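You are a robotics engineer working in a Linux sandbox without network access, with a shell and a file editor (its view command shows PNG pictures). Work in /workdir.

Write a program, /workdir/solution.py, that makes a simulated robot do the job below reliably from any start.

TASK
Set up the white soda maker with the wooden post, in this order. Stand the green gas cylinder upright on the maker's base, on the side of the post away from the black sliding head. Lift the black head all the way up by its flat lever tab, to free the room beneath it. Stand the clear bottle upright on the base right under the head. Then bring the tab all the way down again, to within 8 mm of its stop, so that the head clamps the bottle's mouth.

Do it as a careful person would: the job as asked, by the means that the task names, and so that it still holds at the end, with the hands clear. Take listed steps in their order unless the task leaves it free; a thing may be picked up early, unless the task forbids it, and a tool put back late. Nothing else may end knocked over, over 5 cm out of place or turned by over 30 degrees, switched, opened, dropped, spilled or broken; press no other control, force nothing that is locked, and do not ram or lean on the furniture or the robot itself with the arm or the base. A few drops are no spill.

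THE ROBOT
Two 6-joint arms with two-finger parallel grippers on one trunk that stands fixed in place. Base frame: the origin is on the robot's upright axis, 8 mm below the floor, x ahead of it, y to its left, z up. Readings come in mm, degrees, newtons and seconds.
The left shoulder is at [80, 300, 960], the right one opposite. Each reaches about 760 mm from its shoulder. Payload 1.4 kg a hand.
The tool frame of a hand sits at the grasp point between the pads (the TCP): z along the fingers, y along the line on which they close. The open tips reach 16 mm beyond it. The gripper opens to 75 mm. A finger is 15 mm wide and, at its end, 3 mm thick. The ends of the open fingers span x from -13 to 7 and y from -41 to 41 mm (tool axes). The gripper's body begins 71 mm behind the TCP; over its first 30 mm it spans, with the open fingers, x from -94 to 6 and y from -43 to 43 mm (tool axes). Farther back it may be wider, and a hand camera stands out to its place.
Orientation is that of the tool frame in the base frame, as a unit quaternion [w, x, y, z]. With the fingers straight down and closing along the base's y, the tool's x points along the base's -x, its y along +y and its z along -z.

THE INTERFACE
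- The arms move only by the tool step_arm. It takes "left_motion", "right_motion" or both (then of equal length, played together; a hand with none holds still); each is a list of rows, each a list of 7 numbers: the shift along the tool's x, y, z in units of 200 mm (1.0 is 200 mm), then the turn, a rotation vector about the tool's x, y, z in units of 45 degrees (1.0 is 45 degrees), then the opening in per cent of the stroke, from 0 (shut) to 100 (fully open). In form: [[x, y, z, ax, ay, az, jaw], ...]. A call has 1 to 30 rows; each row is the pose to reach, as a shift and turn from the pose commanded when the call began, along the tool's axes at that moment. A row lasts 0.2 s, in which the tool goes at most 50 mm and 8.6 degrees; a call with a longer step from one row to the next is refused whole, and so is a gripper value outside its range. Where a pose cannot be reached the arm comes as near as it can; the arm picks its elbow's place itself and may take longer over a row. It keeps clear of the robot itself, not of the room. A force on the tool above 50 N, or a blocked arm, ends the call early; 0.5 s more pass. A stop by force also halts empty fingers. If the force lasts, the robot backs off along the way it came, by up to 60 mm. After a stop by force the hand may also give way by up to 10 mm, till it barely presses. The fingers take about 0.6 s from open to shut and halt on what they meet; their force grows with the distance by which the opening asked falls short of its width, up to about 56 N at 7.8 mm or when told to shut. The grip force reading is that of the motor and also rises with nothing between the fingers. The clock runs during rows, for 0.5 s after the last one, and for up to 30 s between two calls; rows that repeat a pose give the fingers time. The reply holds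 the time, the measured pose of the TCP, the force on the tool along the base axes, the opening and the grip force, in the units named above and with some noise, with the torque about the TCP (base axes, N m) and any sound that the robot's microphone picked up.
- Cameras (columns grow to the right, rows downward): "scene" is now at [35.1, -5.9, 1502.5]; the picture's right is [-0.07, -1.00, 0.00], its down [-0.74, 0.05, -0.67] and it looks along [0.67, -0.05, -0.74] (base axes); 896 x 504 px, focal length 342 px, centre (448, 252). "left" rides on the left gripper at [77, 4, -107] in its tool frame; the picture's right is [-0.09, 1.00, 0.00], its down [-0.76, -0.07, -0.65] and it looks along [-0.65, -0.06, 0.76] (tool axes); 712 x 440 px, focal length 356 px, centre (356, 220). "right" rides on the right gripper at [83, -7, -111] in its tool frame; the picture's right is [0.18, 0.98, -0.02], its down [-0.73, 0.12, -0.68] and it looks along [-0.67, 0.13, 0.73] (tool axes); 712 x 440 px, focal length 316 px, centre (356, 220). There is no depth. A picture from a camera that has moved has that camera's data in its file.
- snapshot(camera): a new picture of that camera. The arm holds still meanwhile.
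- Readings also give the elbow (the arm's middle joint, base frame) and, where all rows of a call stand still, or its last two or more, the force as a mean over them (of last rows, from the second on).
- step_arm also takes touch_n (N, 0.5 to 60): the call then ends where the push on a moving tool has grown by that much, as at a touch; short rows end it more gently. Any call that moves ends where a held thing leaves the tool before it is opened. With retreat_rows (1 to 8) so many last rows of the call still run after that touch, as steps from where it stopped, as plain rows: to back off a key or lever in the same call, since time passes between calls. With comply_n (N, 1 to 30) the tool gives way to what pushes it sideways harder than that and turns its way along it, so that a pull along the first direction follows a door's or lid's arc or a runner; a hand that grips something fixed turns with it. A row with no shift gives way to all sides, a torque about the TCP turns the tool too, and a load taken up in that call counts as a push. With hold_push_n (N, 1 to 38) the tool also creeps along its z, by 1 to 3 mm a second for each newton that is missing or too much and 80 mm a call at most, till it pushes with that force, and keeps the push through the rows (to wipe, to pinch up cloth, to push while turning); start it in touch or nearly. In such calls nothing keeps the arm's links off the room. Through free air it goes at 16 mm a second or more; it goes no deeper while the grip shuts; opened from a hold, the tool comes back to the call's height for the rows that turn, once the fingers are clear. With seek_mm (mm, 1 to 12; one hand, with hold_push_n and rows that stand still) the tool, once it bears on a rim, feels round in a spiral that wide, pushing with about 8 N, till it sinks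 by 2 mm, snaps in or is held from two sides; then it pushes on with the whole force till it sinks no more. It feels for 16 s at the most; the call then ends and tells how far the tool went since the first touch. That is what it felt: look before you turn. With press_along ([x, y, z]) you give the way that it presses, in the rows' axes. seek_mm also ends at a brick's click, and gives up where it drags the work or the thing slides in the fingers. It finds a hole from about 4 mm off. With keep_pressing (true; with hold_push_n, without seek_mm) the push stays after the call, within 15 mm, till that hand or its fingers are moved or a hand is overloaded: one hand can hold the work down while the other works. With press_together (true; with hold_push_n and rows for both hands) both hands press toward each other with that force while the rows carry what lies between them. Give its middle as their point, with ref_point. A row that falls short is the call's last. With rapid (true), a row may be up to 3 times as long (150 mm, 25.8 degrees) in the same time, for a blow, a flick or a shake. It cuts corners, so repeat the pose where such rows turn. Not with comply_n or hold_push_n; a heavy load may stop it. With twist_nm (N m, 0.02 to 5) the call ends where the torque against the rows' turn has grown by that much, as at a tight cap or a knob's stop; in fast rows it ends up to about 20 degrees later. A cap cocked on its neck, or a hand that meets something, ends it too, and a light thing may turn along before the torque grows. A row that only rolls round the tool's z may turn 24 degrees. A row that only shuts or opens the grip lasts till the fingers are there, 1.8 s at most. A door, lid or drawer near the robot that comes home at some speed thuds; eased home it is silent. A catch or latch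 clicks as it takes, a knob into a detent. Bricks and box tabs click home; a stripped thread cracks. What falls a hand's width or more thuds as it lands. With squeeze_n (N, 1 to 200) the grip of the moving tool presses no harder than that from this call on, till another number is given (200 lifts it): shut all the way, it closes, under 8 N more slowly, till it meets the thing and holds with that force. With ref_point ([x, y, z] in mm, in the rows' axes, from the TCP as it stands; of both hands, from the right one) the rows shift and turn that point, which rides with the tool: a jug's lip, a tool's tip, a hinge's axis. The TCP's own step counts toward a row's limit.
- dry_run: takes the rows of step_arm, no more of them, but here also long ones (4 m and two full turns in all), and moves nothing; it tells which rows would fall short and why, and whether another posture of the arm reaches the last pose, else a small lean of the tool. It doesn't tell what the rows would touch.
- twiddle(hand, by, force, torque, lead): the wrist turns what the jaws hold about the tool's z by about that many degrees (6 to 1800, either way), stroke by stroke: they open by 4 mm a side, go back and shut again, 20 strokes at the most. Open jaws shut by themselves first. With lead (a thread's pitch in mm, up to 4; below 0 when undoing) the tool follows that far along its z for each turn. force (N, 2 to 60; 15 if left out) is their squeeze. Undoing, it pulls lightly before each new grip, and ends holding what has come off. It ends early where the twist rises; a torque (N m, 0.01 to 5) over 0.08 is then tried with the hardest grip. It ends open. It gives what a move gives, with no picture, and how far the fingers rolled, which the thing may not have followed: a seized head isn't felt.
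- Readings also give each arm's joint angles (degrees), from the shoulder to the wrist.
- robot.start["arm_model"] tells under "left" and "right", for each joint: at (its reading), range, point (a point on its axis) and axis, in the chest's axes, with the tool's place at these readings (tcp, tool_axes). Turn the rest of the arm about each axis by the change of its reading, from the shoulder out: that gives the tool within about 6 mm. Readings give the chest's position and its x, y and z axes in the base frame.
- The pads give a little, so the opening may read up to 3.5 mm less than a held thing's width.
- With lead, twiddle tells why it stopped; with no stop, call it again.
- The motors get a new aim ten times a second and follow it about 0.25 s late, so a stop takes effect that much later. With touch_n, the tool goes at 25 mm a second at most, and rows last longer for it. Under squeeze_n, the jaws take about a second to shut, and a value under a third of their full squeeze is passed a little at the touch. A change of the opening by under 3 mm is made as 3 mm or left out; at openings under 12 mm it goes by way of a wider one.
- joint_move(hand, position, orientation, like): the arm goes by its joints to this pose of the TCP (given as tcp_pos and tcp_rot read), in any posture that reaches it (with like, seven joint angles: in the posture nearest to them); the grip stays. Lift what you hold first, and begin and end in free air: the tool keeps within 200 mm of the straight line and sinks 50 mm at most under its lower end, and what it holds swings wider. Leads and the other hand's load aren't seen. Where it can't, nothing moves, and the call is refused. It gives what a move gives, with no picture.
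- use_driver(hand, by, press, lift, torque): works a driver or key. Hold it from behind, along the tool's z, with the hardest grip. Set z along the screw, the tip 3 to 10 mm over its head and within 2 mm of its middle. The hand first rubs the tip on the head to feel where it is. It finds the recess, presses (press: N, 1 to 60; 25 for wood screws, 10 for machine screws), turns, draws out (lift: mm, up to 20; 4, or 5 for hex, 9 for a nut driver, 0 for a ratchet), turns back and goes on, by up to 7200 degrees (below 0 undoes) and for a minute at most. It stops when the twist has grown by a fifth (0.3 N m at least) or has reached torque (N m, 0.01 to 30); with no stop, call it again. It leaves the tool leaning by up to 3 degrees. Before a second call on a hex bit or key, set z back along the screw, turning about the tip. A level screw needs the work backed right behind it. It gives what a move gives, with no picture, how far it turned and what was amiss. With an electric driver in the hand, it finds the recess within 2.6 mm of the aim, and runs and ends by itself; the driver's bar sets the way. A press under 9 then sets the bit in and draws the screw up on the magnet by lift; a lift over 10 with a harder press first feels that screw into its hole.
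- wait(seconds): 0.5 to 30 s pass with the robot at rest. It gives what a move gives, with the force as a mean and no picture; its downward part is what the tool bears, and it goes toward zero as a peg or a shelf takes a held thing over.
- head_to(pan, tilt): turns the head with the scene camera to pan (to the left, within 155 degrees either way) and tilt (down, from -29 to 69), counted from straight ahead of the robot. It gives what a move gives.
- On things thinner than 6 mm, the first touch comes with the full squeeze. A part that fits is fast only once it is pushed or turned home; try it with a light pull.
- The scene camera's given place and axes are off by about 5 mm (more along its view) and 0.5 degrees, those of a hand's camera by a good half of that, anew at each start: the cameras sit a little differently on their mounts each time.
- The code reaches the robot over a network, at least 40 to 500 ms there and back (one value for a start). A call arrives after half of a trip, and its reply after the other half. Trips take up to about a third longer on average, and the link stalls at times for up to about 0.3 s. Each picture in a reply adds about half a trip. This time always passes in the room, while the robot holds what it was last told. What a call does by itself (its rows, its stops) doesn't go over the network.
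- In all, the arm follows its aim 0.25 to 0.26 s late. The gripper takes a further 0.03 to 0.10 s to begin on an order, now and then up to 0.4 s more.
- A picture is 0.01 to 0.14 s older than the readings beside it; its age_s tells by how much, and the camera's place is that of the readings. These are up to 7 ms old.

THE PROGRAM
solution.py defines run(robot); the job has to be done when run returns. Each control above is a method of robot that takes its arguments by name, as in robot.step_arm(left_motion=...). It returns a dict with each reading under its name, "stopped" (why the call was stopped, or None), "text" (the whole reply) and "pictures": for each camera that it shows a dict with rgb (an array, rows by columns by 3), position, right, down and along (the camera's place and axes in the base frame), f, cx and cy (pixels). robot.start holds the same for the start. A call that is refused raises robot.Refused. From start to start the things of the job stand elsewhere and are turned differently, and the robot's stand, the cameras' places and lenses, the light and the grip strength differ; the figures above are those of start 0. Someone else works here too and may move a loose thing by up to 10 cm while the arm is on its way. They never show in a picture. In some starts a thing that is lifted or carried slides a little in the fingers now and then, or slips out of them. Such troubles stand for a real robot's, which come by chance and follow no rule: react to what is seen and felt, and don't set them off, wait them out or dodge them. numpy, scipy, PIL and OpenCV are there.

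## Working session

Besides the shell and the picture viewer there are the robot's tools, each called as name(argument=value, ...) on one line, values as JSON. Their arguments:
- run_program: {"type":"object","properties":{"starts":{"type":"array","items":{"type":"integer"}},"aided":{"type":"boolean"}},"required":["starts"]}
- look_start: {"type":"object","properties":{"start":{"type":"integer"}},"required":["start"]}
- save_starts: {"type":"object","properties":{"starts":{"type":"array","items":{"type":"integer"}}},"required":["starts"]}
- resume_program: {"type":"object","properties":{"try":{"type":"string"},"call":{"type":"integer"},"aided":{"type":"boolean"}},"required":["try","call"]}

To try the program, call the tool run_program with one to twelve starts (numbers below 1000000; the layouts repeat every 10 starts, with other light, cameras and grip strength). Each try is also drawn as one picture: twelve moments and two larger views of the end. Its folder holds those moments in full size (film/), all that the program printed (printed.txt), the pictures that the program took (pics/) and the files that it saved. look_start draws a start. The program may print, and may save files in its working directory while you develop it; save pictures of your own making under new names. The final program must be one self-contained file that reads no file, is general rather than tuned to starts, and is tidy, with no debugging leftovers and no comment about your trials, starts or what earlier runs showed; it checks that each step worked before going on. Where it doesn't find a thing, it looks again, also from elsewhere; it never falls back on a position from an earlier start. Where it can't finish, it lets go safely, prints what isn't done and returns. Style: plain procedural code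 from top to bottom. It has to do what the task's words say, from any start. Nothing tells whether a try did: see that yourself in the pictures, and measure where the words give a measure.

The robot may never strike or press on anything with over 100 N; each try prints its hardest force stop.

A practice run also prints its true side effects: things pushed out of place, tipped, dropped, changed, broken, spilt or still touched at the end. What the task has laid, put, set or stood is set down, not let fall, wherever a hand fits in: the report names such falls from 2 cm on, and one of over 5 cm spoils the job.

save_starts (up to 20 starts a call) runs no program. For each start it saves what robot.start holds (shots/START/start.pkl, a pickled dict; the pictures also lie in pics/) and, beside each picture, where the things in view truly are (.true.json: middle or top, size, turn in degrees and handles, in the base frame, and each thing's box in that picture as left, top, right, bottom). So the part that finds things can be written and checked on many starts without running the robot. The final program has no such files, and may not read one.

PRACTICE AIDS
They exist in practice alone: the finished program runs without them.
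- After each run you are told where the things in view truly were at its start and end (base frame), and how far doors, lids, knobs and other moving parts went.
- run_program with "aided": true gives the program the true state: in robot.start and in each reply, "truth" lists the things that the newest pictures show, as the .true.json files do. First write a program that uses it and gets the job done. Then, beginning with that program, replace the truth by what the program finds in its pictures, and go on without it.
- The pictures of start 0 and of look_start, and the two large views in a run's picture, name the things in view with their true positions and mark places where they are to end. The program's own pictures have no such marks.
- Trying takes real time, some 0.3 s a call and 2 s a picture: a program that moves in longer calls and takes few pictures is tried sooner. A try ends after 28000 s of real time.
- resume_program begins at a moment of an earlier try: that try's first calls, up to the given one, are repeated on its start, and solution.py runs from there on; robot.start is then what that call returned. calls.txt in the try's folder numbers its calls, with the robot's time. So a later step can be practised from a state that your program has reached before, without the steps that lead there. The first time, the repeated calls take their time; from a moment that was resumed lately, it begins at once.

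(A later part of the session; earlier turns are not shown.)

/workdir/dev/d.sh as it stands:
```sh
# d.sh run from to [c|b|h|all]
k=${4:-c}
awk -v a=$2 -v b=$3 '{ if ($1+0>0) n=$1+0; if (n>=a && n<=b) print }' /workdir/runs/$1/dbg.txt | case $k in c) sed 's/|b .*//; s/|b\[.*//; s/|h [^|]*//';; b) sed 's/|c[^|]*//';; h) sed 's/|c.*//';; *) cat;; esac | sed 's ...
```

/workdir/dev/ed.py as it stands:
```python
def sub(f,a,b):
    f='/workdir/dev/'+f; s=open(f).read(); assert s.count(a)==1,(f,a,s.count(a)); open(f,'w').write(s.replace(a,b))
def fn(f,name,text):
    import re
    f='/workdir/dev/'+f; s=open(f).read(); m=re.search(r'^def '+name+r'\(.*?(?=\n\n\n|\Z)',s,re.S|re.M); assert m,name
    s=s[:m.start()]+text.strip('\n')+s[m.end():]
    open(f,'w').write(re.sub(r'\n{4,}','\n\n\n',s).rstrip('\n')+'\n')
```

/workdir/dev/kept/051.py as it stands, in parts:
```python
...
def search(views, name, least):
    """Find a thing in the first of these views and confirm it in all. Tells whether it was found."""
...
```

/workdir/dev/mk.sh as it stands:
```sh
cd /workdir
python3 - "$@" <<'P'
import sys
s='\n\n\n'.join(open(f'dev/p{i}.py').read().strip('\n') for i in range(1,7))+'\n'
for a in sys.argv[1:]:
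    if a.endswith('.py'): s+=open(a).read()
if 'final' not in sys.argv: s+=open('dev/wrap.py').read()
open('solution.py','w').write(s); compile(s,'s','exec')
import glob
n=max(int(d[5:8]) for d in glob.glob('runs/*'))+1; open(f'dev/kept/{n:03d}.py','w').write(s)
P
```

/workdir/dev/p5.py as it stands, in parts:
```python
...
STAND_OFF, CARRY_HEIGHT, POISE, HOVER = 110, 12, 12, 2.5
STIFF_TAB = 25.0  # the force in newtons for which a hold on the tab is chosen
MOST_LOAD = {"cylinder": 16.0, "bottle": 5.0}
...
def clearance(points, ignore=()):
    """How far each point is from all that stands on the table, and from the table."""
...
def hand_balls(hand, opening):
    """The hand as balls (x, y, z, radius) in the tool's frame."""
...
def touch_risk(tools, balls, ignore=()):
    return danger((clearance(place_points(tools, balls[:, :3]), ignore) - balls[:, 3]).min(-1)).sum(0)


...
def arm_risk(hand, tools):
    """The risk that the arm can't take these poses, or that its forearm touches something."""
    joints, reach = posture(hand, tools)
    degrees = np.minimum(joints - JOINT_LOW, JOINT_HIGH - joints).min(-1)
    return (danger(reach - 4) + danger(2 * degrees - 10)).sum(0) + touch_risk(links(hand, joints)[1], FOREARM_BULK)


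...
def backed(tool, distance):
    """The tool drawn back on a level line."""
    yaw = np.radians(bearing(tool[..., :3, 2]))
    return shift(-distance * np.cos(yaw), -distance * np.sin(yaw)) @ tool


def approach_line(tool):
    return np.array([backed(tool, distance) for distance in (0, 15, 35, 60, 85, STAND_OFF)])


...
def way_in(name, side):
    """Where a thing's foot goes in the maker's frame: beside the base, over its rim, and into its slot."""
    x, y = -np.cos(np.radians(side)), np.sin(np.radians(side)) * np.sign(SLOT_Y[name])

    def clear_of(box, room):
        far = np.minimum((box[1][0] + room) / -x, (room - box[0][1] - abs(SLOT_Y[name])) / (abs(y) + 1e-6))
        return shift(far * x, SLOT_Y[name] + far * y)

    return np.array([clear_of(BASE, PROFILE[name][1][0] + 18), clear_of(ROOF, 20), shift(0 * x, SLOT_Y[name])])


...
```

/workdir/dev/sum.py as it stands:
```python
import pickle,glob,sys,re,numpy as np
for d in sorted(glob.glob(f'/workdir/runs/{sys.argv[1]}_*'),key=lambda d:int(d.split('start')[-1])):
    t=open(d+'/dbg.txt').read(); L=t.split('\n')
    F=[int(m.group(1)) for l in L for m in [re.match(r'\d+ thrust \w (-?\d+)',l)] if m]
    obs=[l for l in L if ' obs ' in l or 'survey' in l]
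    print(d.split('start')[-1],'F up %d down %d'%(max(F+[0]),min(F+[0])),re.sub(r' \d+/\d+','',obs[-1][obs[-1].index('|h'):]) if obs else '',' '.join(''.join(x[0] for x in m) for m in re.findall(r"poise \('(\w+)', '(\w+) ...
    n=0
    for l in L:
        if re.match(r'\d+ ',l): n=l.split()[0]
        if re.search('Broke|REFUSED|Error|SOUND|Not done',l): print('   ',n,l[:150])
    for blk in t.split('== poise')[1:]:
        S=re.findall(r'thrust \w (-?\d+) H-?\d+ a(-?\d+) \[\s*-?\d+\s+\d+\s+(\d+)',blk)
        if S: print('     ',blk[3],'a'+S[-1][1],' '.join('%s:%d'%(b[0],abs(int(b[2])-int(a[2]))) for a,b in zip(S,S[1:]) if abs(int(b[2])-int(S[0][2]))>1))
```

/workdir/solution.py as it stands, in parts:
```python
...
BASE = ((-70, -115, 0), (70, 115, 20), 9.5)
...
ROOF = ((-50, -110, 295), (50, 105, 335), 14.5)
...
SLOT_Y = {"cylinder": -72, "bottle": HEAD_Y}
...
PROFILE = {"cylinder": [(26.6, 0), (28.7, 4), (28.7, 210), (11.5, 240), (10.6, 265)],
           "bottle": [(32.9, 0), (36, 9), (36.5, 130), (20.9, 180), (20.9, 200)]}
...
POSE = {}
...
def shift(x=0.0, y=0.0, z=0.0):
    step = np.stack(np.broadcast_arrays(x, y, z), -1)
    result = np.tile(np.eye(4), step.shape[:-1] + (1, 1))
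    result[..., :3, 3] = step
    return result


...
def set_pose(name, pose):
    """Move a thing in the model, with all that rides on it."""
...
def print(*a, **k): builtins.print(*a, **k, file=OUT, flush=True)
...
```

```bash
cd /workdir; cat dev/p2.py dev/p3.py
```

```text
# ---------------------------------------------------------------- readings

def lineage(name):
    return [name] + (lineage(PARENT[name]) if name in PARENT else [])


def set_pose(name, pose):
    """Move a thing in the model, with all that rides on it."""
    motion = pose @ np.linalg.inv(POSE.setdefault(name, pose))
    for other in POSE:
        if name in lineage(other):
            moved = motion @ POSE[other]
            POSE[other] = make_pose(Rotation.from_matrix(moved[:3, :3]).as_matrix(), moved[:3, 3])


def unrolled(tool):
    return facing(bearing(tool[:3, 2]), -np.degrees(np.arcsin(np.clip(tool[2, 2], -1, 1))))[:3, :3]


def with_error(hand, tool, sign):
    """The true pose for a reading (sign 1), or the reading for a true pose (sign -1)."""
    error = ARM[hand]["error"] + ARM[hand]["load"] * GIVE
    return nudged(tool, sign * np.r_[error[:3], unrolled(tool) @ error[3:]])


def take_reading(hand, reading):
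    ARM[hand]["reading"] = reading
    ARM[hand]["joints"] = joints_for(hand, reading)[0]
    set_pose(hand, with_error(hand, reading, 1))


def take_reply(reply):
    for hand in HANDS:
        rotation = Rotation.from_quat(np.roll(reply[hand + "_tcp_rot"], -1)).as_matrix()
        take_reading(hand, make_pose(rotation, reply[hand + "_tcp_pos"]))
        ARM[hand]["width"] = reply[hand + "_grip_width"]


def camera_pose(picture):
    axes = np.transpose([picture["right"], picture["down"], picture["along"]])
    return make_pose(Rotation.from_matrix(axes).as_matrix(), picture["position"])


def look(robot, camera):
    picture = robot.snapshot(camera=camera)["pictures"][camera]
    if camera in HANDS:
        take_reading(camera, camera_pose(picture) @ np.linalg.inv(ARM[camera]["bracket"]))
    return {"camera": camera, "given": camera_pose(picture), "f": picture["f"],
            "centre": np.array([picture["cx"], picture["cy"]]) - 0.5,
            "image": cv2.GaussianBlur(np.asarray(picture["rgb"], np.float32), (0, 0), 0.7)}


def begin(robot):
    for name in ("scene mount", "left mount", "right mount", "table"):
        POSE[name] = np.eye(4)
    for hand in HANDS:
        ARM[hand] = {"error": np.zeros(6), "lag": FRICTION, "sense": np.zeros(6), "load": 0.0, "opening": 75.0,
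                     "parked": False, "posted": False}
    take_reply(robot.start)
    for hand, arm in ARM.items():
        arm["bracket"] = relative(arm["reading"], camera_pose(robot.start["pictures"][hand]))
        arm["goal"] = arm["command"] = arm["reading"]


# ---------------------------------------------------------------- matching outlines to pictures

def eye(view):
    camera = view["camera"]
    carrier = POSE[camera] @ ARM[camera]["bracket"] if camera in HANDS else view["given"]
    return carrier @ POSE[camera + " mount"]


def pixels(view, seen):
    """Where points, given in the camera's frame, lie in the picture."""
    return seen[..., :2] / np.maximum(seen[..., 2:], 1.0) * view["f"] + view["centre"]


def project(view, points):
    return pixels(view, place_points(np.linalg.inv(eye(view)), points))


def in_picture(view, spots, border=3):
    return ((spots > border) & (spots < np.array(view["image"].shape[1::-1]) - 1 - border)).all(-1)


def pieces():
    """All convex bodies in the model as (owner, solid, pose); those without an owner only hide others."""
    found = [(name, part, POSE[name]) for name in SOLIDS if name in POSE for part in SOLIDS[name]]
    for hand, arm in ARM.items():
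        for side, parts in FINGER_SOLIDS.items():
            pose = POSE[hand] @ shift(y=side * arm["width"] / 2)
            found += [(owner, part, pose) for owner, part in zip((hand, hand, None), parts)]
        found += [(None, part, POSE[hand]) for part in HAND_SOLIDS]
        found += [(None, part, pose) for part, pose in zip(LINK_SOLIDS, links(hand, arm["joints"]))]
    return found


def rim(view, part, pose):
    """The corners of a convex body's silhouette, in the camera's frame."""
    near = 15.0
    seen = place_points(pose, part[0])
    a, b = seen[part[1][(seen[part[1], 2] > near).sum(1) == 1].T]
    seen = np.vstack([seen[seen[:, 2] > near], a + (b - a) * (near - a[:, 2:]) / (b - a)[:, 2:]])
    if len(seen) < 3:
        return seen[:0]
    return seen[cv2.convexHull(pixels(view, seen).astype(np.float32), returnPoints=False)[:, 0]]


def hidden_by(part, pose, seen, joined):
    """Which points lie behind a body; where it is joined to theirs, those before it count too."""
    planes = part[2] @ np.linalg.inv(pose)
    slope = seen @ planes[:, :3].T + 1e-9
    meets = (0.7 - planes[:, 3]) / slope
    enters, leaves = np.where(slope < 0, meets, 0).max(1), np.where(slope > 0, meets, np.inf).min(1)
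    return (0 < enters) & (enters < leaves) & (joined | (enters < 1))


def outline(view, name, bodies, spacing=3.0):
    """The visible silhouette of a thing: points in the camera's frame and their outward picture normals."""
    to_eye = np.linalg.inv(eye(view))
    bodies = [(owner, part, to_eye @ pose) for owner, part, pose in bodies]
    rims = [rim(view, part, pose) for _, part, pose in bodies]
    points, normals = [np.zeros((0, 3))], [np.zeros((0, 2))]
    for (owner, _, _), corners in zip(bodies, rims):
        if owner != name or len(corners) < 3:
            continue
        loop = np.vstack([corners, corners[:1]])
        sides = np.diff(pixels(view, loop), axis=0)
        lengths = np.linalg.norm(sides, axis=1) + 1e-9
        ends = np.cumsum(lengths)
        along = np.arange(0, ends[-1], spacing)
        side = np.searchsorted(ends, along)
        share = (ends[side] - along) / lengths[side]
        first, second = (share / loop[side, 2])[:, None], ((1 - share) / loop[side + 1, 2])[:, None]
        seen = (first * loop[side] + second * loop[side + 1]) / (first + second)
        spots = pixels(view, seen)
        shown = in_picture(view, spots)
        for (other, part, pose), other_corners in zip(bodies, rims):
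            if other_corners is corners or len(other_corners) < 3 or other == "bottle" != name:
                continue
            frame = pixels(view, other_corners)
            test = shown & ((spots > frame.min(0) - 2) & (spots < frame.max(0) + 2)).all(1)
            if test.any():
                shown[test] = ~hidden_by(part, pose, seen[test], other == name != "maker")
        points.append(seen[shown])
        normals.append((sides[:, ::-1] * (1, -1) / lengths[:, None])[side[shown]])
    return np.vstack(points), np.vstack(normals)


def colours(view, spots):
    spots = np.asarray(spots, np.float32)
    return cv2.remap(view["image"], spots[..., 0], spots[..., 1], cv2.INTER_CUBIC, borderMode=cv2.BORDER_REPLICATE)


def edges_across(view, spots, normals, reach, count=10):
    """For each outline point, the offsets and strengths (0 to 1) of the edges that run parallel to it."""
    offsets = np.arange(-reach - 5, reach + 5.1, 0.5)
    line = spots[:, None] + offsets[:, None] * normals[:, None]
    tangent = normals[:, None, ::-1] * (1, -1)
    strips = [colours(view, line + k * tangent) for k in (-2, -1, 0, 1, 2)]
    across = np.linalg.norm(ndimage.gaussian_filter1d(np.mean(strips, 0), 1.0, axis=1, order=1), axis=2) * 2
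    along = np.linalg.norm(2 * (strips[4] - strips[0]) + strips[3] - strips[1], axis=2) / 10
    sharp = np.maximum(across - 0.8 * ndimage.grey_opening(across, (1, 17)) - 1.5 * along, 0)
    before, here, after = across[:, :-2], across[:, 1:-1], across[:, 2:]
    strength = (sharp / (across + 2.5))[:, 1:-1] * (here > before) * (here >= after) * (abs(offsets[1:-1]) <= reach)
    exact = offsets[1:-1] + 0.25 * (after - before) / np.maximum(2 * here - before - after, 1e-3)
    best = np.argsort(-strength, axis=1)[:, :count]
    return np.take_along_axis(exact, best, 1), np.take_along_axis(strength, best, 1)


def blur_of(view, seen):
    """How many pixels an edge may lie from its model."""
    return np.hypot(0.55, 0.45 * view["f"] / seen[:, 2])


def agreement(view, name):
    """How well a thing's outline lies on edges (0 to 1), and how many of its points show."""
    seen, normals = outline(view, name, pieces())
    if not len(seen):
        return 0.0, 0
    offsets, strength = edges_across(view, pixels(view, seen), normals, 5)
    hits = np.minimum(strength / 0.35, 1) * np.exp(-0.5 * (offsets / blur_of(view, seen)[:, None] / 1.3) ** 2)
    return hits.max(1).mean(), len(seen)


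def match(views, *names, trust=0):
    """How well the things' outlines lie on edges in all these views, with trust more points counted as hits."""
    scores, counts = np.transpose([agreement(view, name) for view in views for name in names])
    return (scores @ counts + trust) / (counts.sum() + trust + 5)


def pivot(name):
    return POSE[PARENT[name]] if PARENT.get(name) in HANDS else shift(*POSE[name][:3, 3])


def evidence(views, names, free, reach):
    """The edges near all outline points, and how each free coordinate moves these points."""
    rows, bodies = [], pieces()
    for view, name in itertools.product(views, names):
        seen, normals = outline(view, name, bodies, 2.5 if view["camera"] == "scene" else 4.0)
        slope = np.c_[normals, -(normals * seen[:, :2]).sum(1) / seen[:, 2]] * view["f"] / seen[:, 2:]
        columns = []
        for node, spread in free.items():
            mount = node == view["camera"] + " mount"
            frame = np.eye(4) if mount else relative(pivot(node), eye(view))
            sign = int(node in lineage(name)) - int(mount or node == view["camera"])
            push = slope @ frame[:3, :3].T
            columns.append(sign * np.c_[push, np.radians(np.cross(place_points(frame, seen), push))] * spread)
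        effect = np.hstack(columns)
        if effect.any():
            far = np.ceil(np.clip(3 * np.median(np.linalg.norm(effect, axis=1)), 5, reach))
            rows.append((effect, *edges_across(view, pixels(view, seen), normals, far), blur_of(view, seen)))
    return [np.concatenate(column) for column in zip(*rows)]


def fit(views, names, free, tries=60):
    """Move the free things, by about their given spread at most, till the named outlines lie on edges."""
    total = np.zeros(6 * len(free))
    for count, reach, widths in ((tries, 45, (7, 5, 4, 3, 2.3, 1.7, 1.3, 1)), (1, 8, (2, 1.5, 1, 1)), (1, 5, (1, 1))):
        found = evidence(views, names, free, reach) if count else None
        if not found:
            continue
        effect, offsets, strength, blur = found
        steps = RANDOM.normal(size=(count, len(total))) * np.linspace(0, 1.6, count)[:, None] ** 0.5
        narrow = np.where(np.arange(count) % 3 == 2, 0.4, 1.0)[:, None, None]
        for width in widths:
            miss = (offsets - (steps @ effect.T)[..., None]) / blur[:, None]
            likely = strength ** 2 * np.exp(-0.5 * (miss / np.maximum(width * narrow, 1)) ** 2)
            support = likely.sum(2) + 0.03
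            merit = np.log(support).sum(1) / 6 - 0.5 * ((total + steps) ** 2).sum(1)
            weight = likely / (6 * support * blur ** 2)[..., None]
            normal = (effect.T * weight.sum(2)[:, None]) @ effect + np.eye(len(total))
            steps = np.linalg.solve(normal, ((weight * offsets).sum(2) @ effect - total)[..., None])[..., 0]
        step = steps[merit.argmax()]
        total += step
        for (node, spread), part in zip(free.items(), step.reshape(-1, 6)):
            frame = pivot(node)
            set_pose(node, frame @ nudged(np.eye(4), part * spread) @ relative(frame, POSE[node]))
    for hand in set(free) & set(HANDS):
        arm = ARM[hand]
        error = difference(arm["reading"], POSE[hand])
        arm["error"] = np.r_[error[:3], error[3:] @ unrolled(arm["reading"])] - arm["load"] * GIVE


# ---------------------------------------------------------------- finding things

def edge_maps(view):
    """How clearly an edge passes near each pixel, for each of twelve directions."""
    if "maps" not in view:
        smooth = cv2.GaussianBlur(view["image"], (0, 0), 0.8)
        dx, dy = cv2.Sobel(smooth, -1, 1, 0) / 8, cv2.Sobel(smooth, -1, 0, 1) / 8
        slopes = [np.linalg.norm(dx * np.cos(a) + dy * np.sin(a), axis=2) for a in np.arange(12) * np.pi / 12]
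        maps = np.array([np.maximum(slopes[k] - 2 * slopes[k - 6], 0) / (slopes[k] + 2) for k in range(12)])
        maps = ndimage.gaussian_filter(maps, (0, 1.2, 1.2))
        view["maps"] = maps - 0.7 * ndimage.gaussian_filter(maps, (0, 7, 7))
    return view["maps"]


def candidates(view, name, cells, count):
    """The poses near those given at which a thing's outline meets the most edges."""
    maps, found = edge_maps(view), []
    steps = np.array([(x, y, 0) for x in np.arange(-50, 50, 7.2) for y in np.arange(-50, 50, 5)])
    for cell in cells:
        seen, normals = outline(view, name, [(name, part, cell) for part in SOLIDS[name]], 4.0)
        if len(seen) < 20:
            continue
        spots = pixels(view, seen + (steps @ eye(view)[:3, :3])[:, None])
        inside = in_picture(view, spots)
        u, v = np.moveaxis(spots.round().astype(int) * inside[..., None], -1, 0)
        scores = (maps[(bearing(normals) / 15).round().astype(int) % 12, v, u] * inside).sum(1) / (len(seen) + 15)
        found.append((scores.max(), shift(*steps[scores.argmax()]) @ cell))
    return [pose for _, pose in sorted(found, key=lambda entry: -entry[0])[:count]]


def patch_colours(view, name, low, high):
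    """The colours on a grid between two corners in a thing's frame."""
    grid = np.array(list(itertools.product(*np.linspace(low, high, 6).T)))
    return colours(view, project(view, place_points(POSE[name], grid))[None])[0] + 5


def colour_match(view, name):
    """The share of a thing's middle that has the right colour against the white roof: wood, green or nearly grey."""
    middle = ((0, -22, 60), (0, -2, 220)) if name == "maker" else ((0, -20, 15), (0, 20, 170))
    white = np.median(patch_colours(view, "maker", (-25, -95, 335), (25, -10, 335)), 0)
    red, green, blue = (patch_colours(view, name, *middle) / white).T
    if name == "maker":
        return np.mean(red > 1.15 * blue)
    return np.mean(((green > 1.15 * red) & (blue > red)) == (name == "cylinder"))


def in_maker(name):
    return relative(POSE["maker"], POSE[name])[:3, 3]


def ground(name):
    """The height of what lies under a thing: the base or the table."""
    return DECK * all(abs(in_maker(name)[:2]) < BASE[1][:2])


def likely_poses(view, name):
    places = list(itertools.product(range(450, 851, 100), range(-600, 601, 100)))
    if name == "maker":
        height = POSE["maker"][2, 3] if "maker" in POSE else WORK_HEIGHT
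        cells = [shift(x, y, height) @ turn("z", yaw) for x, y in places for yaw in range(-45, 46, 10) if abs(y) < 450]
        return candidates(view, name, cells, 8)
    on_table = [shift(x, y, POSE["maker"][2, 3]) for x, y in places]
    slot = POSE["maker"] @ shift(0, SLOT_Y[name], DECK)
    return [slot] + candidates(view, name, [slot @ shift(-25)], 1) + candidates(view, name, on_table, 8)


def search(views, name, least):
    """Find a thing in the first of these views and confirm it in all. Tells whether it was found."""
    known = dict(POSE)
    spread = (10, 6, 0.5 if name in POSE else 15, 0, 0, 5) if name == "maker" else (5, 4, 0, 0, 0, 0)
    best_score, best = least, known
    for pose in likely_poses(views[0], name):
        set_pose(name, pose)
        fit(views[:1], [name], {name: spread}, 12)
        if name == "maker" or abs(in_maker(name)[2] - ground(name)) < 1:
            shown = min(agreement(views[0], name)[1] / 40, 1)
            score = match(views, name) * shown * min(0.6 + colour_match(views[0], name), 1)
            if score > best_score:
                best_score, best = score, dict(POSE)
    POSE.clear()
    POSE.update(best)
    return best is not known
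# ---------------------------------------------------------------- other things on the table

MAP_CORNER, MAP_CELL, MAP_SHAPE = np.array([200.0, -800.0, 0.0]), 8.0, (100, 200, 56)


def silhouettes(view):
    mask = np.zeros(view["image"].shape[:2], np.uint8)
    for _, part, pose in pieces():
        corners = rim(view, part, relative(eye(view), pose))
        if len(corners) > 2:
            cv2.fillConvexPoly(mask, pixels(view, corners).round().astype(np.int32), 1)
    return cv2.dilate(mask, np.ones((7, 7), np.uint8)) > 0


def raised_points(main, others):
    """Points above the table that belong to no known thing, by stereo between turns of the head."""
    def texture(view):
        return view["image"] - cv2.GaussianBlur(view["image"], (0, 0), 2.0)

    def lens(view):
        return np.array([[view["f"], 0, view["centre"][0]], [0, view["f"], view["centre"][1]], [0, 0, 1]])

    camera, size = eye(main), main["image"].shape[1::-1]
    drop = camera[2, 3] - POSE["maker"][2, 3]
    nearness = np.arange(0.36, 2.1, 0.02)
    own, unknown = texture(main), ~silhouettes(main)
    layers = [np.dstack([texture(view), ~silhouettes(view)]).astype(np.float32) for view in others]
    costs = np.zeros((len(nearness),) + unknown.shape, np.float32)
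    for cost, near in zip(costs, nearness):
        weight = np.zeros_like(cost)
        for view, layer in zip(others, layers):
            step = relative(eye(view), camera)
            plane = step[:3, :3] - np.outer(step[:3, 3], camera[2, :3]) * near / drop
            warped = cv2.warpPerspective(layer, lens(view) @ plane @ np.linalg.inv(lens(main)), size,
                                         flags=cv2.INTER_LINEAR | cv2.WARP_INVERSE_MAP)
            usable = (warped[..., 3] > 0.99) & unknown
            cost += usable * np.sqrt((warped[..., :3] - own) ** 2 @ np.ones(3, np.float32))
            weight += usable
        cost[:] = (cv2.blur(cost, (7, 7)) + 3) / (cv2.blur(weight, (7, 7)) + 0.01)
    best, lowest = costs.argmin(0), costs.min(0)
    rival = np.where(abs(np.arange(len(nearness))[:, None, None] - best) > 5, costs, np.inf).min(0)
    v, u = np.nonzero(unknown & (lowest < 0.7 * costs[nearness < 1.03].min(0)) & (lowest < 0.72 * rival))
    rays = np.c_[u, v, np.ones(len(u))] @ (camera[:3, :3] @ np.linalg.inv(lens(main))).T
    points = camera[:3, 3] - rays * (drop / nearness[best[v, u]] / rays[:, 2])[:, None]
    return points[rays[:, 2] < 0]


def map_clutter(points):
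    """Store the distance to the nearest other thing for all places above the table."""
    CLUTTER.clear()
    from_hands = np.min([np.linalg.norm(points - POSE[hand][:3, 3], axis=1) for hand in HANDS], 0)
    points = points[(clearance(points) > 20) & (from_hands > 200) & (points[:, 0] > 400)]
    CLUTTER["corner"] = MAP_CORNER + (0, 0, POSE["maker"][2, 3])
    cells = ((points - CLUTTER["corner"]) / MAP_CELL).round().astype(int)
    counts = np.zeros(MAP_SHAPE)
    np.add.at(counts, tuple(cells[((cells >= 0) & (cells < MAP_SHAPE)).all(1)].T), 1)
    filled = (counts > 0) & (ndimage.uniform_filter(counts, 3) * 27 > 14)
    filled = np.flip(np.logical_or.accumulate(np.flip(filled, 2), 2), 2)
    filled &= (ndimage.uniform_filter(filled[..., 0] * 49.0, 7) > 7)[..., None]
    filled[-1, -1, 0] = True
    CLUTTER["distance"] = ndimage.distance_transform_edt(~filled) * MAP_CELL
```

```bash
cd /workdir/dev; python3 - <<'E'
from ed import *
sub('p5.py', 'shift(0 * x, SLOT_Y[name])])', 'shift(0 * x - CREEP, SLOT_Y[name])])')
sub('p5.py', '''    return np.array([clear_of(BASE, PROFILE[name][1][0] + 18), clear_of(ROOF, 20), shift(0 * x - CREEP, SLOT_Y[name])])''',
'''    slot = shift(np.full_like(x, -CREEP), SLOT_Y[name])
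    return np.array([clear_of(BASE, PROFILE[name][1][0] + 18), clear_of(ROOF, 20), slot])''')
sub('p5.py', 'STIFF_TAB = 25.0', 'CREEP = 2.5  # how far a thing settles away from the hand that lets it go\nSTIFF_TAB = 25.0')
E
cat > inj.py <<'E'


_reach = reach
MOVED = set()
def reach(robot, hand, name, offset, opening):
    if name in PROFILE and name not in MOVED:
        MOVED.add(name)
        rng = np.random.default_rng(int(abs(POSE[name][0, 3]) * 1000))
        size = rng.choice([15, 25, 40, 60, 95])
        for _ in range(200):
            a = rng.uniform(0, 2 * np.pi)
            p = shift(size * np.cos(a), size * np.sin(a)) @ POSE[name]
            tool = backed(p @ offset, STAND_OFF)
            if clearance(p[None, :3, 3] + (0, 0, 10), (name, "table"))[0] > 42 and touch_risk(tool[None], hand_balls(hand, 75)) < 0.02 and arm_risk(hand, approach_line(p @ offset)) < 1:
                print(robot.n, 'INJECT', name, size, np.degrees(a))
                set_pose(name, p)
                break
    _reach(robot, hand, name, offset, opening)
E
cd ..; bash dev/mk.sh dev/inj.py; grep -n CREEP solution.py
```

```text
744:CREEP = 2.5  # how far a thing settles away from the hand that lets it go
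895:    slot = shift(np.full_like(x, -CREEP), SLOT_Y[name])
```

run_program(starts=[320,321,323,325,326,328], aided=true)

```text
start 320: the program ran to its end; ended at 422 s after 273 calls; force stops 0; side effects: none; picture: runs/052_start320/film.png
truly, at the start (base frame, mm): gas cylinder middle [581.0, -206.0, 1021.0], turned 48.0 degrees; soda maker gas cylinder bay top [740.0, -89.0, 908.0], turned -163.0 degrees; soda maker sealing head middle [698.0, 54.0, 1122.0], slid to 44.0 (shut 0.0, open 44.0); soda bottle middle [593.0, 137.0, 988.0], turned 102.0 degrees; soda maker bottle stand top [703.0, 36.0, 908.0], turned -163.0 degrees
truly, at the end (base frame, mm): gas cylinder middle [741.0, -90.0, 1041.0], turned 45.0 degrees; soda maker gas cylinder bay top [742.0, -88.0, 908.0], turned -164.0 degrees; soda maker sealing head middle [700.0, 55.0, 1122.0], slid to 44.0 (shut 0.0, open 44.0); soda bottle middle [708.0, 36.0, 1008.0], turned 112.0 degrees; soda maker bottle stand top [705.0, 37.0, 908.0], turned -164.0 degrees
truly, parts that move: soda maker sealing head slides from 0 (shut) to 44 (open) mm: 44 at the start, -0 to 44 on the way, 44 at the end; soda maker gas button slides from 0 (shut) to 6 (open) mm: -0 at the start, -0 to -0 on the way, -0 at the end

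start 321: the program ran to its end; ended at 424 s after 267 calls; force stops 0; side effects: none; picture: runs/052_start321/film.png
truly, at the start (base frame, mm): gas cylinder middle [621.0, -129.0, 1022.0], turned -151.0 degrees; soda maker gas cylinder bay top [762.0, -82.0, 910.0], turned -159.0 degrees; soda maker sealing head middle [710.0, 57.0, 1124.0], slid to 44.0 (shut 0.0, open 44.0); soda bottle middle [551.0, 133.0, 990.0], turned -40.0 degrees; soda maker bottle stand top [716.0, 39.0, 910.0], turned -159.0 degrees
truly, at the end (base frame, mm): gas cylinder middle [762.0, -85.0, 1042.0], turned -150.0 degrees; soda maker gas cylinder bay top [762.0, -82.0, 910.0], turned -160.0 degrees; soda maker sealing head middle [711.0, 58.0, 1124.0], slid to 44.0 (shut 0.0, open 44.0); soda bottle middle [718.0, 39.0, 1010.0], turned -29.0 degrees; soda maker bottle stand top [717.0, 40.0, 910.0], turned -160.0 degrees
truly, parts that move: soda maker sealing head slides from 0 (shut) to 44 (open) mm: 44 at the start, -0 to 44 on the way, 44 at the end; soda maker gas button slides from 0 (shut) to 6 (open) mm: -0 at the start, -0 to -0 on the way, -0 at the end

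start 323: the program ran to its end; ended at 506 s after 320 calls; force stops 0; side effects: none; picture: runs/052_start323/film.png
truly, at the start (base frame, mm): gas cylinder middle [704.0, -235.0, 1016.0], turned 87.0 degrees; soda maker gas cylinder bay top [707.0, -6.0, 904.0], turned -176.0 degrees; soda maker sealing head middle [695.0, 143.0, 1118.0], slid to 44.0 (shut 0.0, open 44.0); soda bottle middle [515.0, 351.0, 984.0], turned 152.0 degrees; soda maker bottle stand top [697.0, 124.0, 904.0], turned -176.0 degrees; mayonnaise jar middle [562.0, -164.0, 947.0], turned 169.0 degrees; lid middle [562.0, -164.0, 1005.0], turned 169.0 degrees
truly, at the end (base frame, mm): gas cylinder middle [709.0, -7.0, 1036.0], turned 64.0 degrees; soda maker gas cylinder bay top [708.0, -6.0, 904.0], turned -176.0 degrees; soda maker sealing head middle [698.0, 143.0, 1118.0], slid to 44.0 (shut 0.0, open 44.0); soda bottle middle [699.0, 125.0, 1004.0], turned 178.0 degrees; soda maker bottle stand top [699.0, 124.0, 904.0], turned -176.0 degrees
truly, parts that move: soda maker sealing head slides from 0 (shut) to 44 (open) mm: 44 at the start, -0 to 44 on the way, 44 at the end; soda maker gas button slides from 0 (shut) to 6 (open) mm: -0 at the start, -0 to -0 on the way, -0 at the end

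start 325: the program ran to its end; ended at 545 s after 317 calls; force stops 0; side effects: none; picture: runs/052_start325/film.png
truly, at the start (base frame, mm): gas cylinder middle [680.0, -354.0, 1020.0], turned -15.0 degrees; soda maker gas cylinder bay top [674.0, -222.0, 908.0], turned 175.0 degrees; soda maker sealing head middle [688.0, -74.0, 1122.0], slid to 44.0 (shut 0.0, open 44.0); soda bottle middle [647.0, 132.0, 988.0], turned 92.0 degrees; soda maker bottle stand top [686.0, -93.0, 908.0], turned 175.0 degrees; soda maker middle [681.0, -152.0, 1055.0], turned 175.0 degrees
truly, at the end (base frame, mm): gas cylinder middle [672.0, -220.0, 1040.0], turned 12.0 degrees; soda maker gas cylinder bay top [675.0, -222.0, 908.0], turned 175.0 degrees; soda maker sealing head middle [689.0, -73.0, 1122.0], slid to 44.0 (shut 0.0, open 44.0); soda bottle middle [686.0, -94.0, 1008.0], turned 53.0 degrees; soda maker bottle stand top [687.0, -92.0, 908.0], turned 175.0 degrees
truly, parts that move: soda maker sealing head slides from 0 (shut) to 44 (open) mm: 44 at the start, -0 to 44 on the way, 44 at the end; soda maker gas button slides from 0 (shut) to 6 (open) mm: -0 at the start, -0 to -0 on the way, -0 at the end

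start 326: the program ran to its end; ended at 485 s after 289 calls; force stops 0; side effects: none; picture: runs/052_start326/film.png
truly, at the start (base frame, mm): gas cylinder middle [638.0, -476.0, 1009.0], turned -72.0 degrees; soda maker gas cylinder bay top [663.0, -271.0, 896.0], turned 176.0 degrees; soda maker sealing head middle [673.0, -122.0, 1110.0], slid to 44.0 (shut 0.0, open 44.0); soda bottle middle [520.0, -21.0, 976.0], turned -134.0 degrees; soda maker bottle stand top [672.0, -141.0, 896.0], turned 176.0 degrees; soda maker middle [667.0, -201.0, 1044.0], turned 176.0 degrees; soda maker gas button middle [670.0, -171.0, 1216.0], slid to -0.0 (shut 0.0, open 6.0)
truly, at the end (base frame, mm): gas cylinder middle [661.0, -271.0, 1029.0], turned -33.0 degrees; soda maker gas cylinder bay top [663.0, -270.0, 896.0], turned 176.0 degrees; soda maker sealing head middle [674.0, -122.0, 1110.0], slid to 44.0 (shut 0.0, open 44.0); soda bottle middle [674.0, -141.0, 996.0], turned -135.0 degrees; soda maker bottle stand top [672.0, -141.0, 896.0], turned 176.0 degrees
truly, parts that move: soda maker sealing head slides from 0 (shut) to 44 (open) mm: 44 at the start, -0 to 44 on the way, 44 at the end; soda maker gas button slides from 0 (shut) to 6 (open) mm: -0 at the start, -0 to -0 on the way, -0 at the end

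start 328: the program ran to its end; ended at 460 s after 301 calls; force stops 0; side effects: none; picture: runs/052_start328/film.png
truly, at the start (base frame, mm): gas cylinder middle [613.0, -166.0, 1018.0], turned -65.0 degrees; soda maker gas cylinder bay top [674.0, 24.0, 906.0], turned -174.0 degrees; soda maker sealing head middle [660.0, 172.0, 1120.0], slid to 44.0 (shut 0.0, open 44.0); soda bottle middle [500.0, 212.0, 986.0], turned 176.0 degrees; soda maker bottle stand top [662.0, 153.0, 906.0], turned -174.0 degrees; tin of beetroot middle [770.0, -254.0, 941.0], turned 155.0 degrees; muscade spice jar middle [719.0, 323.0, 932.0], turned -137.0 degrees
truly, at the end (base frame, mm): gas cylinder middle [686.0, 31.0, 1038.0], turned -49.0 degrees; soda maker gas cylinder bay top [687.0, 34.0, 906.0], turned -175.0 degrees; soda maker sealing head middle [675.0, 182.0, 1120.0], slid to 44.0 (shut 0.0, open 44.0); soda bottle middle [675.0, 165.0, 1006.0], turned 159.0 degrees; soda maker bottle stand top [677.0, 163.0, 906.0], turned -175.0 degrees
truly, parts that move: soda maker sealing head slides from 0 (shut) to 44 (open) mm: 44 at the start, -0 to 44 on the way, 44 at the end; soda maker gas button slides from 0 (shut) to 6 (open) mm: -0 at the start, -0 to -0 on the way, -0 at the end
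```

```bash
cd /workdir; python3 dev/sum.py 052; for s in 320 321 323 325 326 328; do echo == $s; grep -A4 INJECT runs/052_start$s/dbg.txt | grep -v way_to | sed 's/e\[[^]]*\]//; s/|m[^|]*|h[^|]*//' | cut -c1-170; done
```

```text
320 F up 26 down -19 |h -0.0 T0.0 |c[-2 -71 20]0 d[-2 1 -1]0 |b[4 58 20]0 d[1 0 0]0 lu ld
      l a0 26:7 26:11 26:19 26:7 26:1
      l a0 -15:3 -19:9 -19:14 -19:10 -19:6 -19:0
321 F up 30 down -22 |h -0.2 T0.0 |c[-1 -72 20]0 d[-1 1 0]0 |b[1 59 20]0 d[0 0 0]0 lu ld
      l a-60 22:1 26:2 30:8 30:8 30:8 30:10 30:6 30:1
      l a0 -19:2 -22:13 -22:17 -22:10 -22:0
323 F up 33 down -22 |h 0.1 T0.0 |c[0 -71 20]0 d[-1 0 0]0 |b[1 61 20]0 d[0 0 0]0 lu ld
    188 Broke off: stopped in row 6 (left hand): the held thing left the tool; the commanded pose is now the measured one.
      l a-110 19:1 26:2 30:6 30:6 30:4 33:7 33:7 33:8 33:4 33:3
      l a0 -19:4 -22:20 -22:18 -22:1 -22:0
325 F up 12 down -8 |h -0.1 T0.0 |c[-3 -69 20]0 d[0 0 0]0 |b[-1 58 20]0 d[0 -1 0]0 lu ld
    42 Broke off: the right hand is not where it was thought to be.
    186 Broke off: the bottle is not where it was thought to be.
      l a0 8:7 8:5 12:15 12:14 12:2
      l a0 -8:12 -8:12 -8:14 -8:2 -8:1
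326 F up 19 down -12 |h -0.1 T0.0 |c[-3 -70 20]0 d[-1 0 -1]0 |b[2 60 20]0 d[0 -1 0]0 lu rd
      l a0 15:6 15:10 15:11 15:8 15:2 19:5 19:1
      r a0 -12:7 -12:7 -12:12 -12:9 -12:6 -12:1
328 F up 22 down -19 |h -0.1 T0.0 |c[-2 -73 20]0 d[0 -1 0]0 |b[-1 62 20]0 d[1 0 0]0 lu ld
    40 Broke off: the fingers did not get the cylinder.
      l a0 22:7 22:7 22:7 22:10 22:5 22:6 22:1
      l a0 -15:3 -19:17 -19:19 -19:4 -19:1
== 320
30 INJECT cylinder 15 344.8582048739594
34 obs r  miss[-1 0 -1] L0.0 w75 |c 91/89[-185 -137 0]0 d[1 -2 0]0 |b 87/84[-77 189 0]0 d[-2 0 0]0
37 obs r  miss[0 -1 1] L0.0 w75 |c 93/93[-186 -137 0]0 d[1 -2 0]0 |b 89/90[-77 189 0]0 d[-2 -1 0]0
40 obs r  miss[0 1 0] L0.0 w75 |c 88/94[-185 -138 0]0 d[2 -3 0]0 |b 91/83[-77 188 0]0 d[-2 -1 0]0
--
171 INJECT bottle 40 161.83849620120859
175 obs l  miss[0 1 -3] L0.0 w74 |c 94/67[-2 -71 20]0 d[0 0 -1]0 |b 79/66[-77 188 0]0 d[4 1 0]0
180 obs l  miss[0 0 -2] L0.0 w74 |c 92/70[-1 -71 20]0 d[0 0 -1]0 |b 73/82[-80 188 0]0 d[0 0 0]0
184 obs l  miss[0 1 -1] L0.0 w74 |c 92/92[-2 -71 20]0 d[0 0 -1]0 |b 78/83[-79 187 0]0 d[1 0 0]0
== 321
30 INJECT cylinder 25 258.78556380051566
34 obs r  miss[-2 1 -3] L0.0 w75 |c 86/82[-148 -65 0]0 d[1 -3 0]0 |b 95/86[-122 206 0]0 d[-1 -1 0]0
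38 obs r  miss[0 0 0] L0.0 w75 |c 88/90[-149 -65 0]0 d[0 -2 0]0 |b 93/79[-122 205 0]0 d[-1 -2 0]0
41 obs r  miss[0 0 -1] L0.0 w75 |c 92/94[-150 -64 0]0 d[0 -2 0]0 |b 95/0[-122 206 0]0 d[-1 -1 0]0
--
166 INJECT bottle 40 44.02824028202906
170 obs l  miss[0 -2 -4] L0.0 w75 |c 84/62[-2 -72 20]0 d[-1 1 0]0 |b 87/71[-124 205 0]0 d[1 0 0]0
173 obs l  miss[0 -2 0] L0.0 w75 |c 86/55[-1 -72 20]0 d[0 0 0]0 |b 88/80[-123 205 0]0 d[1 0 0]0
176 obs l  miss[0 0 0] L0.0 w75 |c 85/82[-1 -72 20]0 d[0 0 0]0 |b 66/89[-123 204 0]0 d[1 0 0]0
== 323
30 INJECT cylinder 40 95.46499975171356
34 obs r  miss[0 0 1] L0.0 w75 |c 81/87[-20 -299 0]0 d[-2 0 1]0 |b 84/0[-164 300 0]0 d[1 0 0]0
37 obs r  miss[0 0 1] L0.0 w75 |c 80/92[-20 -299 0]0 d[-2 -1 1]0 |b 83/0[-164 300 0]0 d[2 1 0]0
40 obs r  miss[0 0 1] L0.0 w75 |c 73/91[-20 -299 0]0 d[-2 -1 1]0 |b 83/0[-164 300 0]0 d[2 1 0]0
--
170 INJECT bottle 40 119.59917131826528
174 obs l  miss[0 -1 -1] L0.0 w75 |c 90/63[1 -72 20]0 d[1 1 0]0 |b 84/74[-167 300 0]0 d[1 1 0]0
177 obs l  miss[1 0 -2] L0.0 w75 |c 90/50[1 -72 20]0 d[1 1 0]0 |b 85/75[-167 300 0]0 d[1 1 0]0
180 obs l  miss[0 0 0] L0.0 w75 |c 91/51[0 -71 20]0 d[0 1 0]0 |b 84/88[-167 300 0]0 d[0 1 0]0
== 325
30 INJECT cylinder 95 319.23472134854086
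34 obs r  miss[-1 0 1] L0.0 w75 |c 38/39[141 -261 0]0 d[124 -59 1]0 |b 89/0[-60 280 0]0 d[-2 0 0]0
42 obs r  miss[0 -1 1] L0.0 w75 |c 39/35[144 -261 0]0 d[128 -60 1]0 |b 90/0[-61 279 0]0 d[-3 -1 0]0
Broke off: the right hand is not where it was thought to be.
--
182 INJECT bottle 40 105.45515185130866
186 obs r  miss[1 2 0] L0.0 w75 |c 89/0[-4 -68 20]0 d[-1 1 0]0 |b 30/29[-72 316 0]0 d[-13 36 0]0
Broke off: the bottle is not where it was thought to be.
== 326
30 INJECT cylinder 25 10.51172624561548
34 obs r  miss[1 -1 2] L0.0 w75 |c 81/87[-10 -276 0]0 d[0 0 0]0 |b 85/0[-160 169 0]0 d[0 0 0]0
37 obs r  miss[0 0 -1] L0.0 w75 |c 82/89[-10 -277 0]0 d[-1 0 0]0 |b 85/0[-159 170 0]0 d[0 0 0]0
40 obs r  miss[-1 0 2] L0.0 w75 |c 80/95[-10 -277 0]0 d[-1 -1 0]0 |b 84/0[-159 170 0]0 d[0 0 0]0
--
158 INJECT bottle 25 214.09583089428241
162 obs r  miss[0 -1 -4] L0.0 w74 |c 90/88[-2 -70 20]0 d[0 0 -1]0 |b 80/80[-159 169 0]0 d[2 -1 0]0
166 obs r  miss[1 1 -1] L0.0 w74 |c 91/66[-3 -70 20]0 d[-1 1 -1]0 |b 61/82[-159 168 0]0 d[1 -1 0]0
169 obs r  miss[0 1 -1] L0.0 w74 |c 92/85[-3 -70 20]0 d[-1 0 -1]0 |b 16/91[-160 169 0]0 d[0 -1 0]0
== 328
30 INJECT cylinder 95 108.71438537985776
34 obs r  miss[0 0 -3] L0.0 w75 |c 8/58[-81 -97 0]0 d[0 155 1]0 |b 85/62[-156 134 0]0 d[-1 -2 0]0
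37 obs r  miss[0 -2 -1] L0.0 w75 |c 20/63[-56 -62 0]0 d[26 190 1]0 |b 86/61[-155 134 0]0 d[-1 -2 0]0
40 obs r  miss[-1 0 1] L0.0 w75 |c 17/74[-39 -41 0]0 d[43 211 1]0 |b 86/89[-156 134 0]0 d[-1 -2 0]0
--
202 INJECT bottle 25 336.6676019883338
206 obs l  miss[0 1 -2] L0.0 w75 |c 92/83[-2 -73 20]0 d[-1 0 0]0 |b 70/82[-171 123 0]0 d[3 1 0]0
209 obs l  miss[0 1 0] L0.0 w75 |c 91/87[-2 -73 20]0 d[-1 0 0]0 |b 61/87[-172 123 0]0 d[2 1 0]0
212 obs l  miss[0 -1 0] L0.0 w75 |c 91/87[-2 -73 20]0 d[-1 0 0]0 |b 97/89[-172 123 0]0 d[2 2 0]0
```

```bash
cd /workdir; cat > dev/t12.py <<'E'
import glob,re,sys,numpy as np
rows=[];ms=[];jumps=[]
for d in sorted(glob.glob('runs/0[2-5]*')):
    if d[5:8] in ('052',) or int(d[5:8])<28: continue
    try: L=open(d+'/dbg.txt').read().split('\n')
    except: continue
    name=None; last={}; plan=None
    for l in L:
        if l.startswith('== stand'): name=l.split()[2]
        if l.startswith('== poise'): name=None
        for k in 'cb':
            m=re.search(r'\|%s ?(?:\d+/\d+)?\[(-?\d+) (-?\d+)'%k,l)
            if m: last[k]=np.array([int(m[1]),int(m[2])])
        if 'plan_stand' in l and name: plan=last[name[0]]
        if 'heave' in l: plan=None
        if ' obs ' in l:
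            m=re.search(r'\|m (\d+)/(\d+)',l)
            if m: ms.append((int(m[1]),d[5:],l.split()[0]))
            if name and plan is not None:
                m=re.search(r'\|%s (\d+)/(\d+)'%name[0],l)
                if m:
                    jumps.append((round(float(np.linalg.norm(last[name[0]]-plan))),d[5:],l.split()[0]))
                    if re.search(r'L0.0 w(7[0-9]|60)',l): rows.append((int(m[2]),int(m[1]),name,d[5:],l.split()[0]))
print(len(rows),sorted(rows)[:22]); print(len(ms),sorted(ms)[:14]); print(sorted(jumps)[-14:])
E
python3 dev/t12.py
```

```text
0 []
1442 [(66, '033_start224', '271'), (74, '038_start304', '282'), (75, '038_start308', '114'), (76, '038_start308', '117'), (77, '033_start224', '278'), (78, '038_start308', '107'), (78, '038_start308', '111'), (78, '038_start308', '139'), (78, '038_start308', '216'), (78, '038_start308', '220'), (78, '038_start308', '99'), (79, '038_start303', '153'), (79, '038_start308', '191'), (79, '038_start308', '211')]
[]
```

```bash
cd /workdir; grep -n "== " runs/051_start310/dbg.txt | head; python3 - <<'E'
s=open('dev/t12.py').read()
s=s.replace("        if 'plan_stand' in l and name: plan=last[name[0]]","        if 'plan_stand' in l:\n            name='bottle' if '[193.5' in l.replace('[ ','[') else 'cylinder'; plan=last[name[0]]\n        if 'Broke' in l or 'plan_lift' in l: plan=None")
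open('dev/t12.py','w').write(s)
E
python3 dev/t12.py
```

```text
26:== poise ('left', 'up') 177.3
73:== poise ('left', 'down') 409.9
321 [(0, 67, 'cylinder', '047_start304', '35'), (0, 67, 'cylinder', '048_start304', '32'), (0, 68, 'cylinder', '047_start304', '32'), (0, 68, 'cylinder', '048_start304', '26'), (0, 68, 'cylinder', '048_start304', '29'), (0, 69, 'cylinder', '048_start224', '26'), (0, 69, 'cylinder', '048_start304', '35'), (0, 71, 'cylinder', '047_start304', '29'), (0, 71, 'cylinder', '048_start224', '29'), (0, 72, 'cylinder', '047_start304', '26'), (0, 73, 'cylinder', '048_start224', '33'), (0, 73, 'cylinder', '048_start224', '36'), (0, 76, 'cylinder', '029_start204', '241'), (0, 76, 'cylinder', '033_start204', '192'), (0, 76, 'cylinder', '033_start204', '196'), (0, 77, 'cylinder', '029_start204', '238'), (0, 78, 'cylinder', '038_start304', '172'), (0, 78, 'cylinder', '038_start304', '175'), (0, 81, 'cylinder', '047_start302', '32'), (0, 82, 'cylinder', '047_start302', '26'), (0, 82, 'cylinder', '047_start302', '29'), (0, 82, 'cylinder', '047_start302', '36')]
1442 [(66, '033_start224', '271'), (74, '038_start304', '282'), (75, '038_start308', '114'), (76, '038_start308', '117'), (77, '033_start224', '278'), (78, '038_start308', '107'), (78, '038_start308', '111'), (78, '038_start308', '139'), (78, '038_start308', '216'), (78, '038_start308', '220'), (78, '038_start308', '99'), (79, '038_start303', '153'), (79, '038_start308', '191'), (79, '038_start308', '211')]
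[(2, '051_start316', '41'), (2, '051_start317', '150'), (2, '051_start318', '37'), (3, '029_start204', '232'), (3, '030_start218', '36'), (3, '030_start218', '39'), (3, '038_start300', '173'), (3, '038_start300', '39'), (3, '038_start300', '45'), (3, '051_start313', '38'), (3, '051_start314', '175'), (4, '051_start313', '41'), (7, '038_start301', '151'), (8, '038_start300', '162')]
```

```bash
cd /workdir; python3 - <<'E'
s=open('dev/t12.py').read()
s=s.replace("'[193.5' in l.replace('[ ','[')","(np.linalg.norm(last['c']-(0,-72))<15 or '[193.5' in l or d[5:8] in ('047','048','049','050'))")
s+="print(sorted(((a+b*.3)/1.3,a,b,c,d,e) for a,b,c,d,e in rows if b)[:12])"
open('dev/t12.py','w').write(s)
E
python3 dev/t12.py; bash dev/d.sh 038_start300 150 175 b;  bash dev/d.sh 038_start301 140 160 b
```

```text
321 [(53, 79, 'bottle', '051_start311', '173'), (54, 88, 'bottle', '030_start214', '327'), (57, 85, 'bottle', '030_start214', '286'), (59, 80, 'bottle', '038_start304', '169'), (64, 77, 'bottle', '038_start308', '201'), (64, 84, 'bottle', '033_start214', '192'), (65, 83, 'bottle', '051_start317', '154'), (65, 85, 'bottle', '038_start301', '155'), (65, 88, 'bottle', '033_start207', '161'), (65, 92, 'bottle', '047_start304', '22'), (66, 92, 'bottle', '048_start304', '22'), (67, 77, 'bottle', '051_start317', '157'), (68, 69, 'bottle', '030_start218', '157'), (68, 85, 'bottle', '030_start210', '150'), (70, 75, 'bottle', '051_start318', '202'), (70, 80, 'bottle', '030_start216', '143'), (70, 80, 'bottle', '038_start307', '146'), (70, 85, 'bottle', '038_start303', '168'), (71, 60, 'bottle', '038_start304', '273'), (71, 77, 'bottle', '047_start302', '22'), (71, 83, 'bottle', '051_start311', '176'), (71, 87, 'bottle', '029_start207', '169')]
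1442 [(66, '033_start224', '271'), (74, '038_start304', '282'), (75, '038_start308', '114'), (76, '038_start308', '117'), (77, '033_start224', '278'), (78, '038_start308', '107'), (78, '038_start308', '111'), (78, '038_start308', '139'), (78, '038_start308', '216'), (78, '038_start308', '220'), (78, '038_start308', '99'), (79, '038_start303', '153'), (79, '038_start308', '191'), (79, '038_start308', '211')]
[(3, '030_start218', '36'), (3, '030_start218', '39'), (3, '033_start215', '211'), (3, '033_start224', '181'), (3, '033_start224', '188'), (3, '038_start300', '39'), (3, '038_start300', '45'), (3, '038_start304', '262'), (3, '038_start304', '273'), (3, '051_start313', '38'), (3, '051_start314', '175'), (4, '038_start304', '266'), (4, '038_start304', '282'), (4, '051_start313', '41')]
[(59.0, 53, 79, 'bottle', '051_start311', '173'), (61.84615384615385, 54, 88, 'bottle', '030_start214', '327'), (63.46153846153846, 57, 85, 'bottle', '030_start214', '286'), (63.84615384615385, 59, 80, 'bottle', '038_start304', '169'), (67.0, 64, 77, 'bottle', '038_start308', '201'), (68.23076923076923, 68, 69, 'bottle', '030_start218', '157'), (68.46153846153845, 71, 60, 'bottle', '038_start304', '273'), (68.61538461538461, 64, 84, 'bottle', '033_start214', '192'), (69.15384615384616, 65, 83, 'bottle', '051_start317', '154'), (69.3076923076923, 67, 77, 'bottle', '051_start317', '157'), (69.61538461538461, 65, 85, 'bottle', '038_start301', '155'), (69.76923076923077, 73, 59, 'bottle', '038_start304', '266')]
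151 obs l e[0.6 3.1 3.7 0.4 1 -2 ] miss[2 -1 -3] L0.0 w28 |m 83/89 |h 86/82 43.7 |b 88/85[-78 187 0]0
 way_to 0.02 [ -3.9 -18.8 8.8]
 plan_stand 0.08 [191 -9.3 -18.7 -10.5 8.3]
 plan_stand 0.12 [191 -13.1 4.6 -7.8 11.4]
 way_to 0.02 [ 1.7 5.4 17.9]
162 obs l e[-5.5 6.7 4.1 0 0.2 -1.9] miss[2 2 -3] L0.0 w28 |m 88/69 |h 86/66 43.8 |b 91/80[-78 188 0]0
 way_to 0.01 [ 6.9 -3.4 13 ]
166 obs l e[-0.3 3.2 0.5 -0.1 0.9 -0.4] miss[1 0 -2] L0.0 w74 |m 88/92 |h 86/89 43.9 |b 89/81[-79 188 0]0
169 obs l e[-1 1.4 -0 0.3 1 -0.5] miss[0 0 -3] L0.0 w74 |m 88/93 |h 86/87 43.7 |b 81/84[-79 188 0]0
173 obs l e[-0.8 3.2 -2.4 -0.2 0.9 -0.6] miss[1 -1 -1] L0.0 w74 |m 87/92 |h 86/82 43.6 |b 89/93[-78 187 0]0
140 obs l e[-11 8.4 3.4 2 -0 2.1] miss[2 1 -2] L0.0 w28 |m 88/86 |h 88/81 43.8 |b 89/88[-122 204 0]0
 way_to 0.02 [-2.7 -5.2 16.9]
 plan_stand 0.12 [191 -12 -30.9 -14.9 9.6]
 plan_stand 0.18 [191 -15.9 1.3 -5.9 9.4]
 way_to 0.02 [ 3.4 1.3 23.1]
151 obs l e[-6.1 4.5 9.6 1 -3 1.4] miss[2 2 -3] L0.0 w28 |m 90/71 |h 87/60 43.8 |b 89/76[-122 205 0]0
 way_to 0.02 [ 9.9 -5 19.5]
155 obs l e[-6.1 3.3 7.6 1.8 -0.1 2.8] miss[-1 -2 -3] L0.0 w74 |m 91/92 |h 87/77 44.4 |b 85/65[-121 205 0]0
158 obs l e[-4.4 4.3 4.9 2.3 -0.7 2.9] miss[1 0 -1] L0.0 w74 |m 91/85 |h 87/72 44.2 |b 82/83[-122 205 0]0
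```

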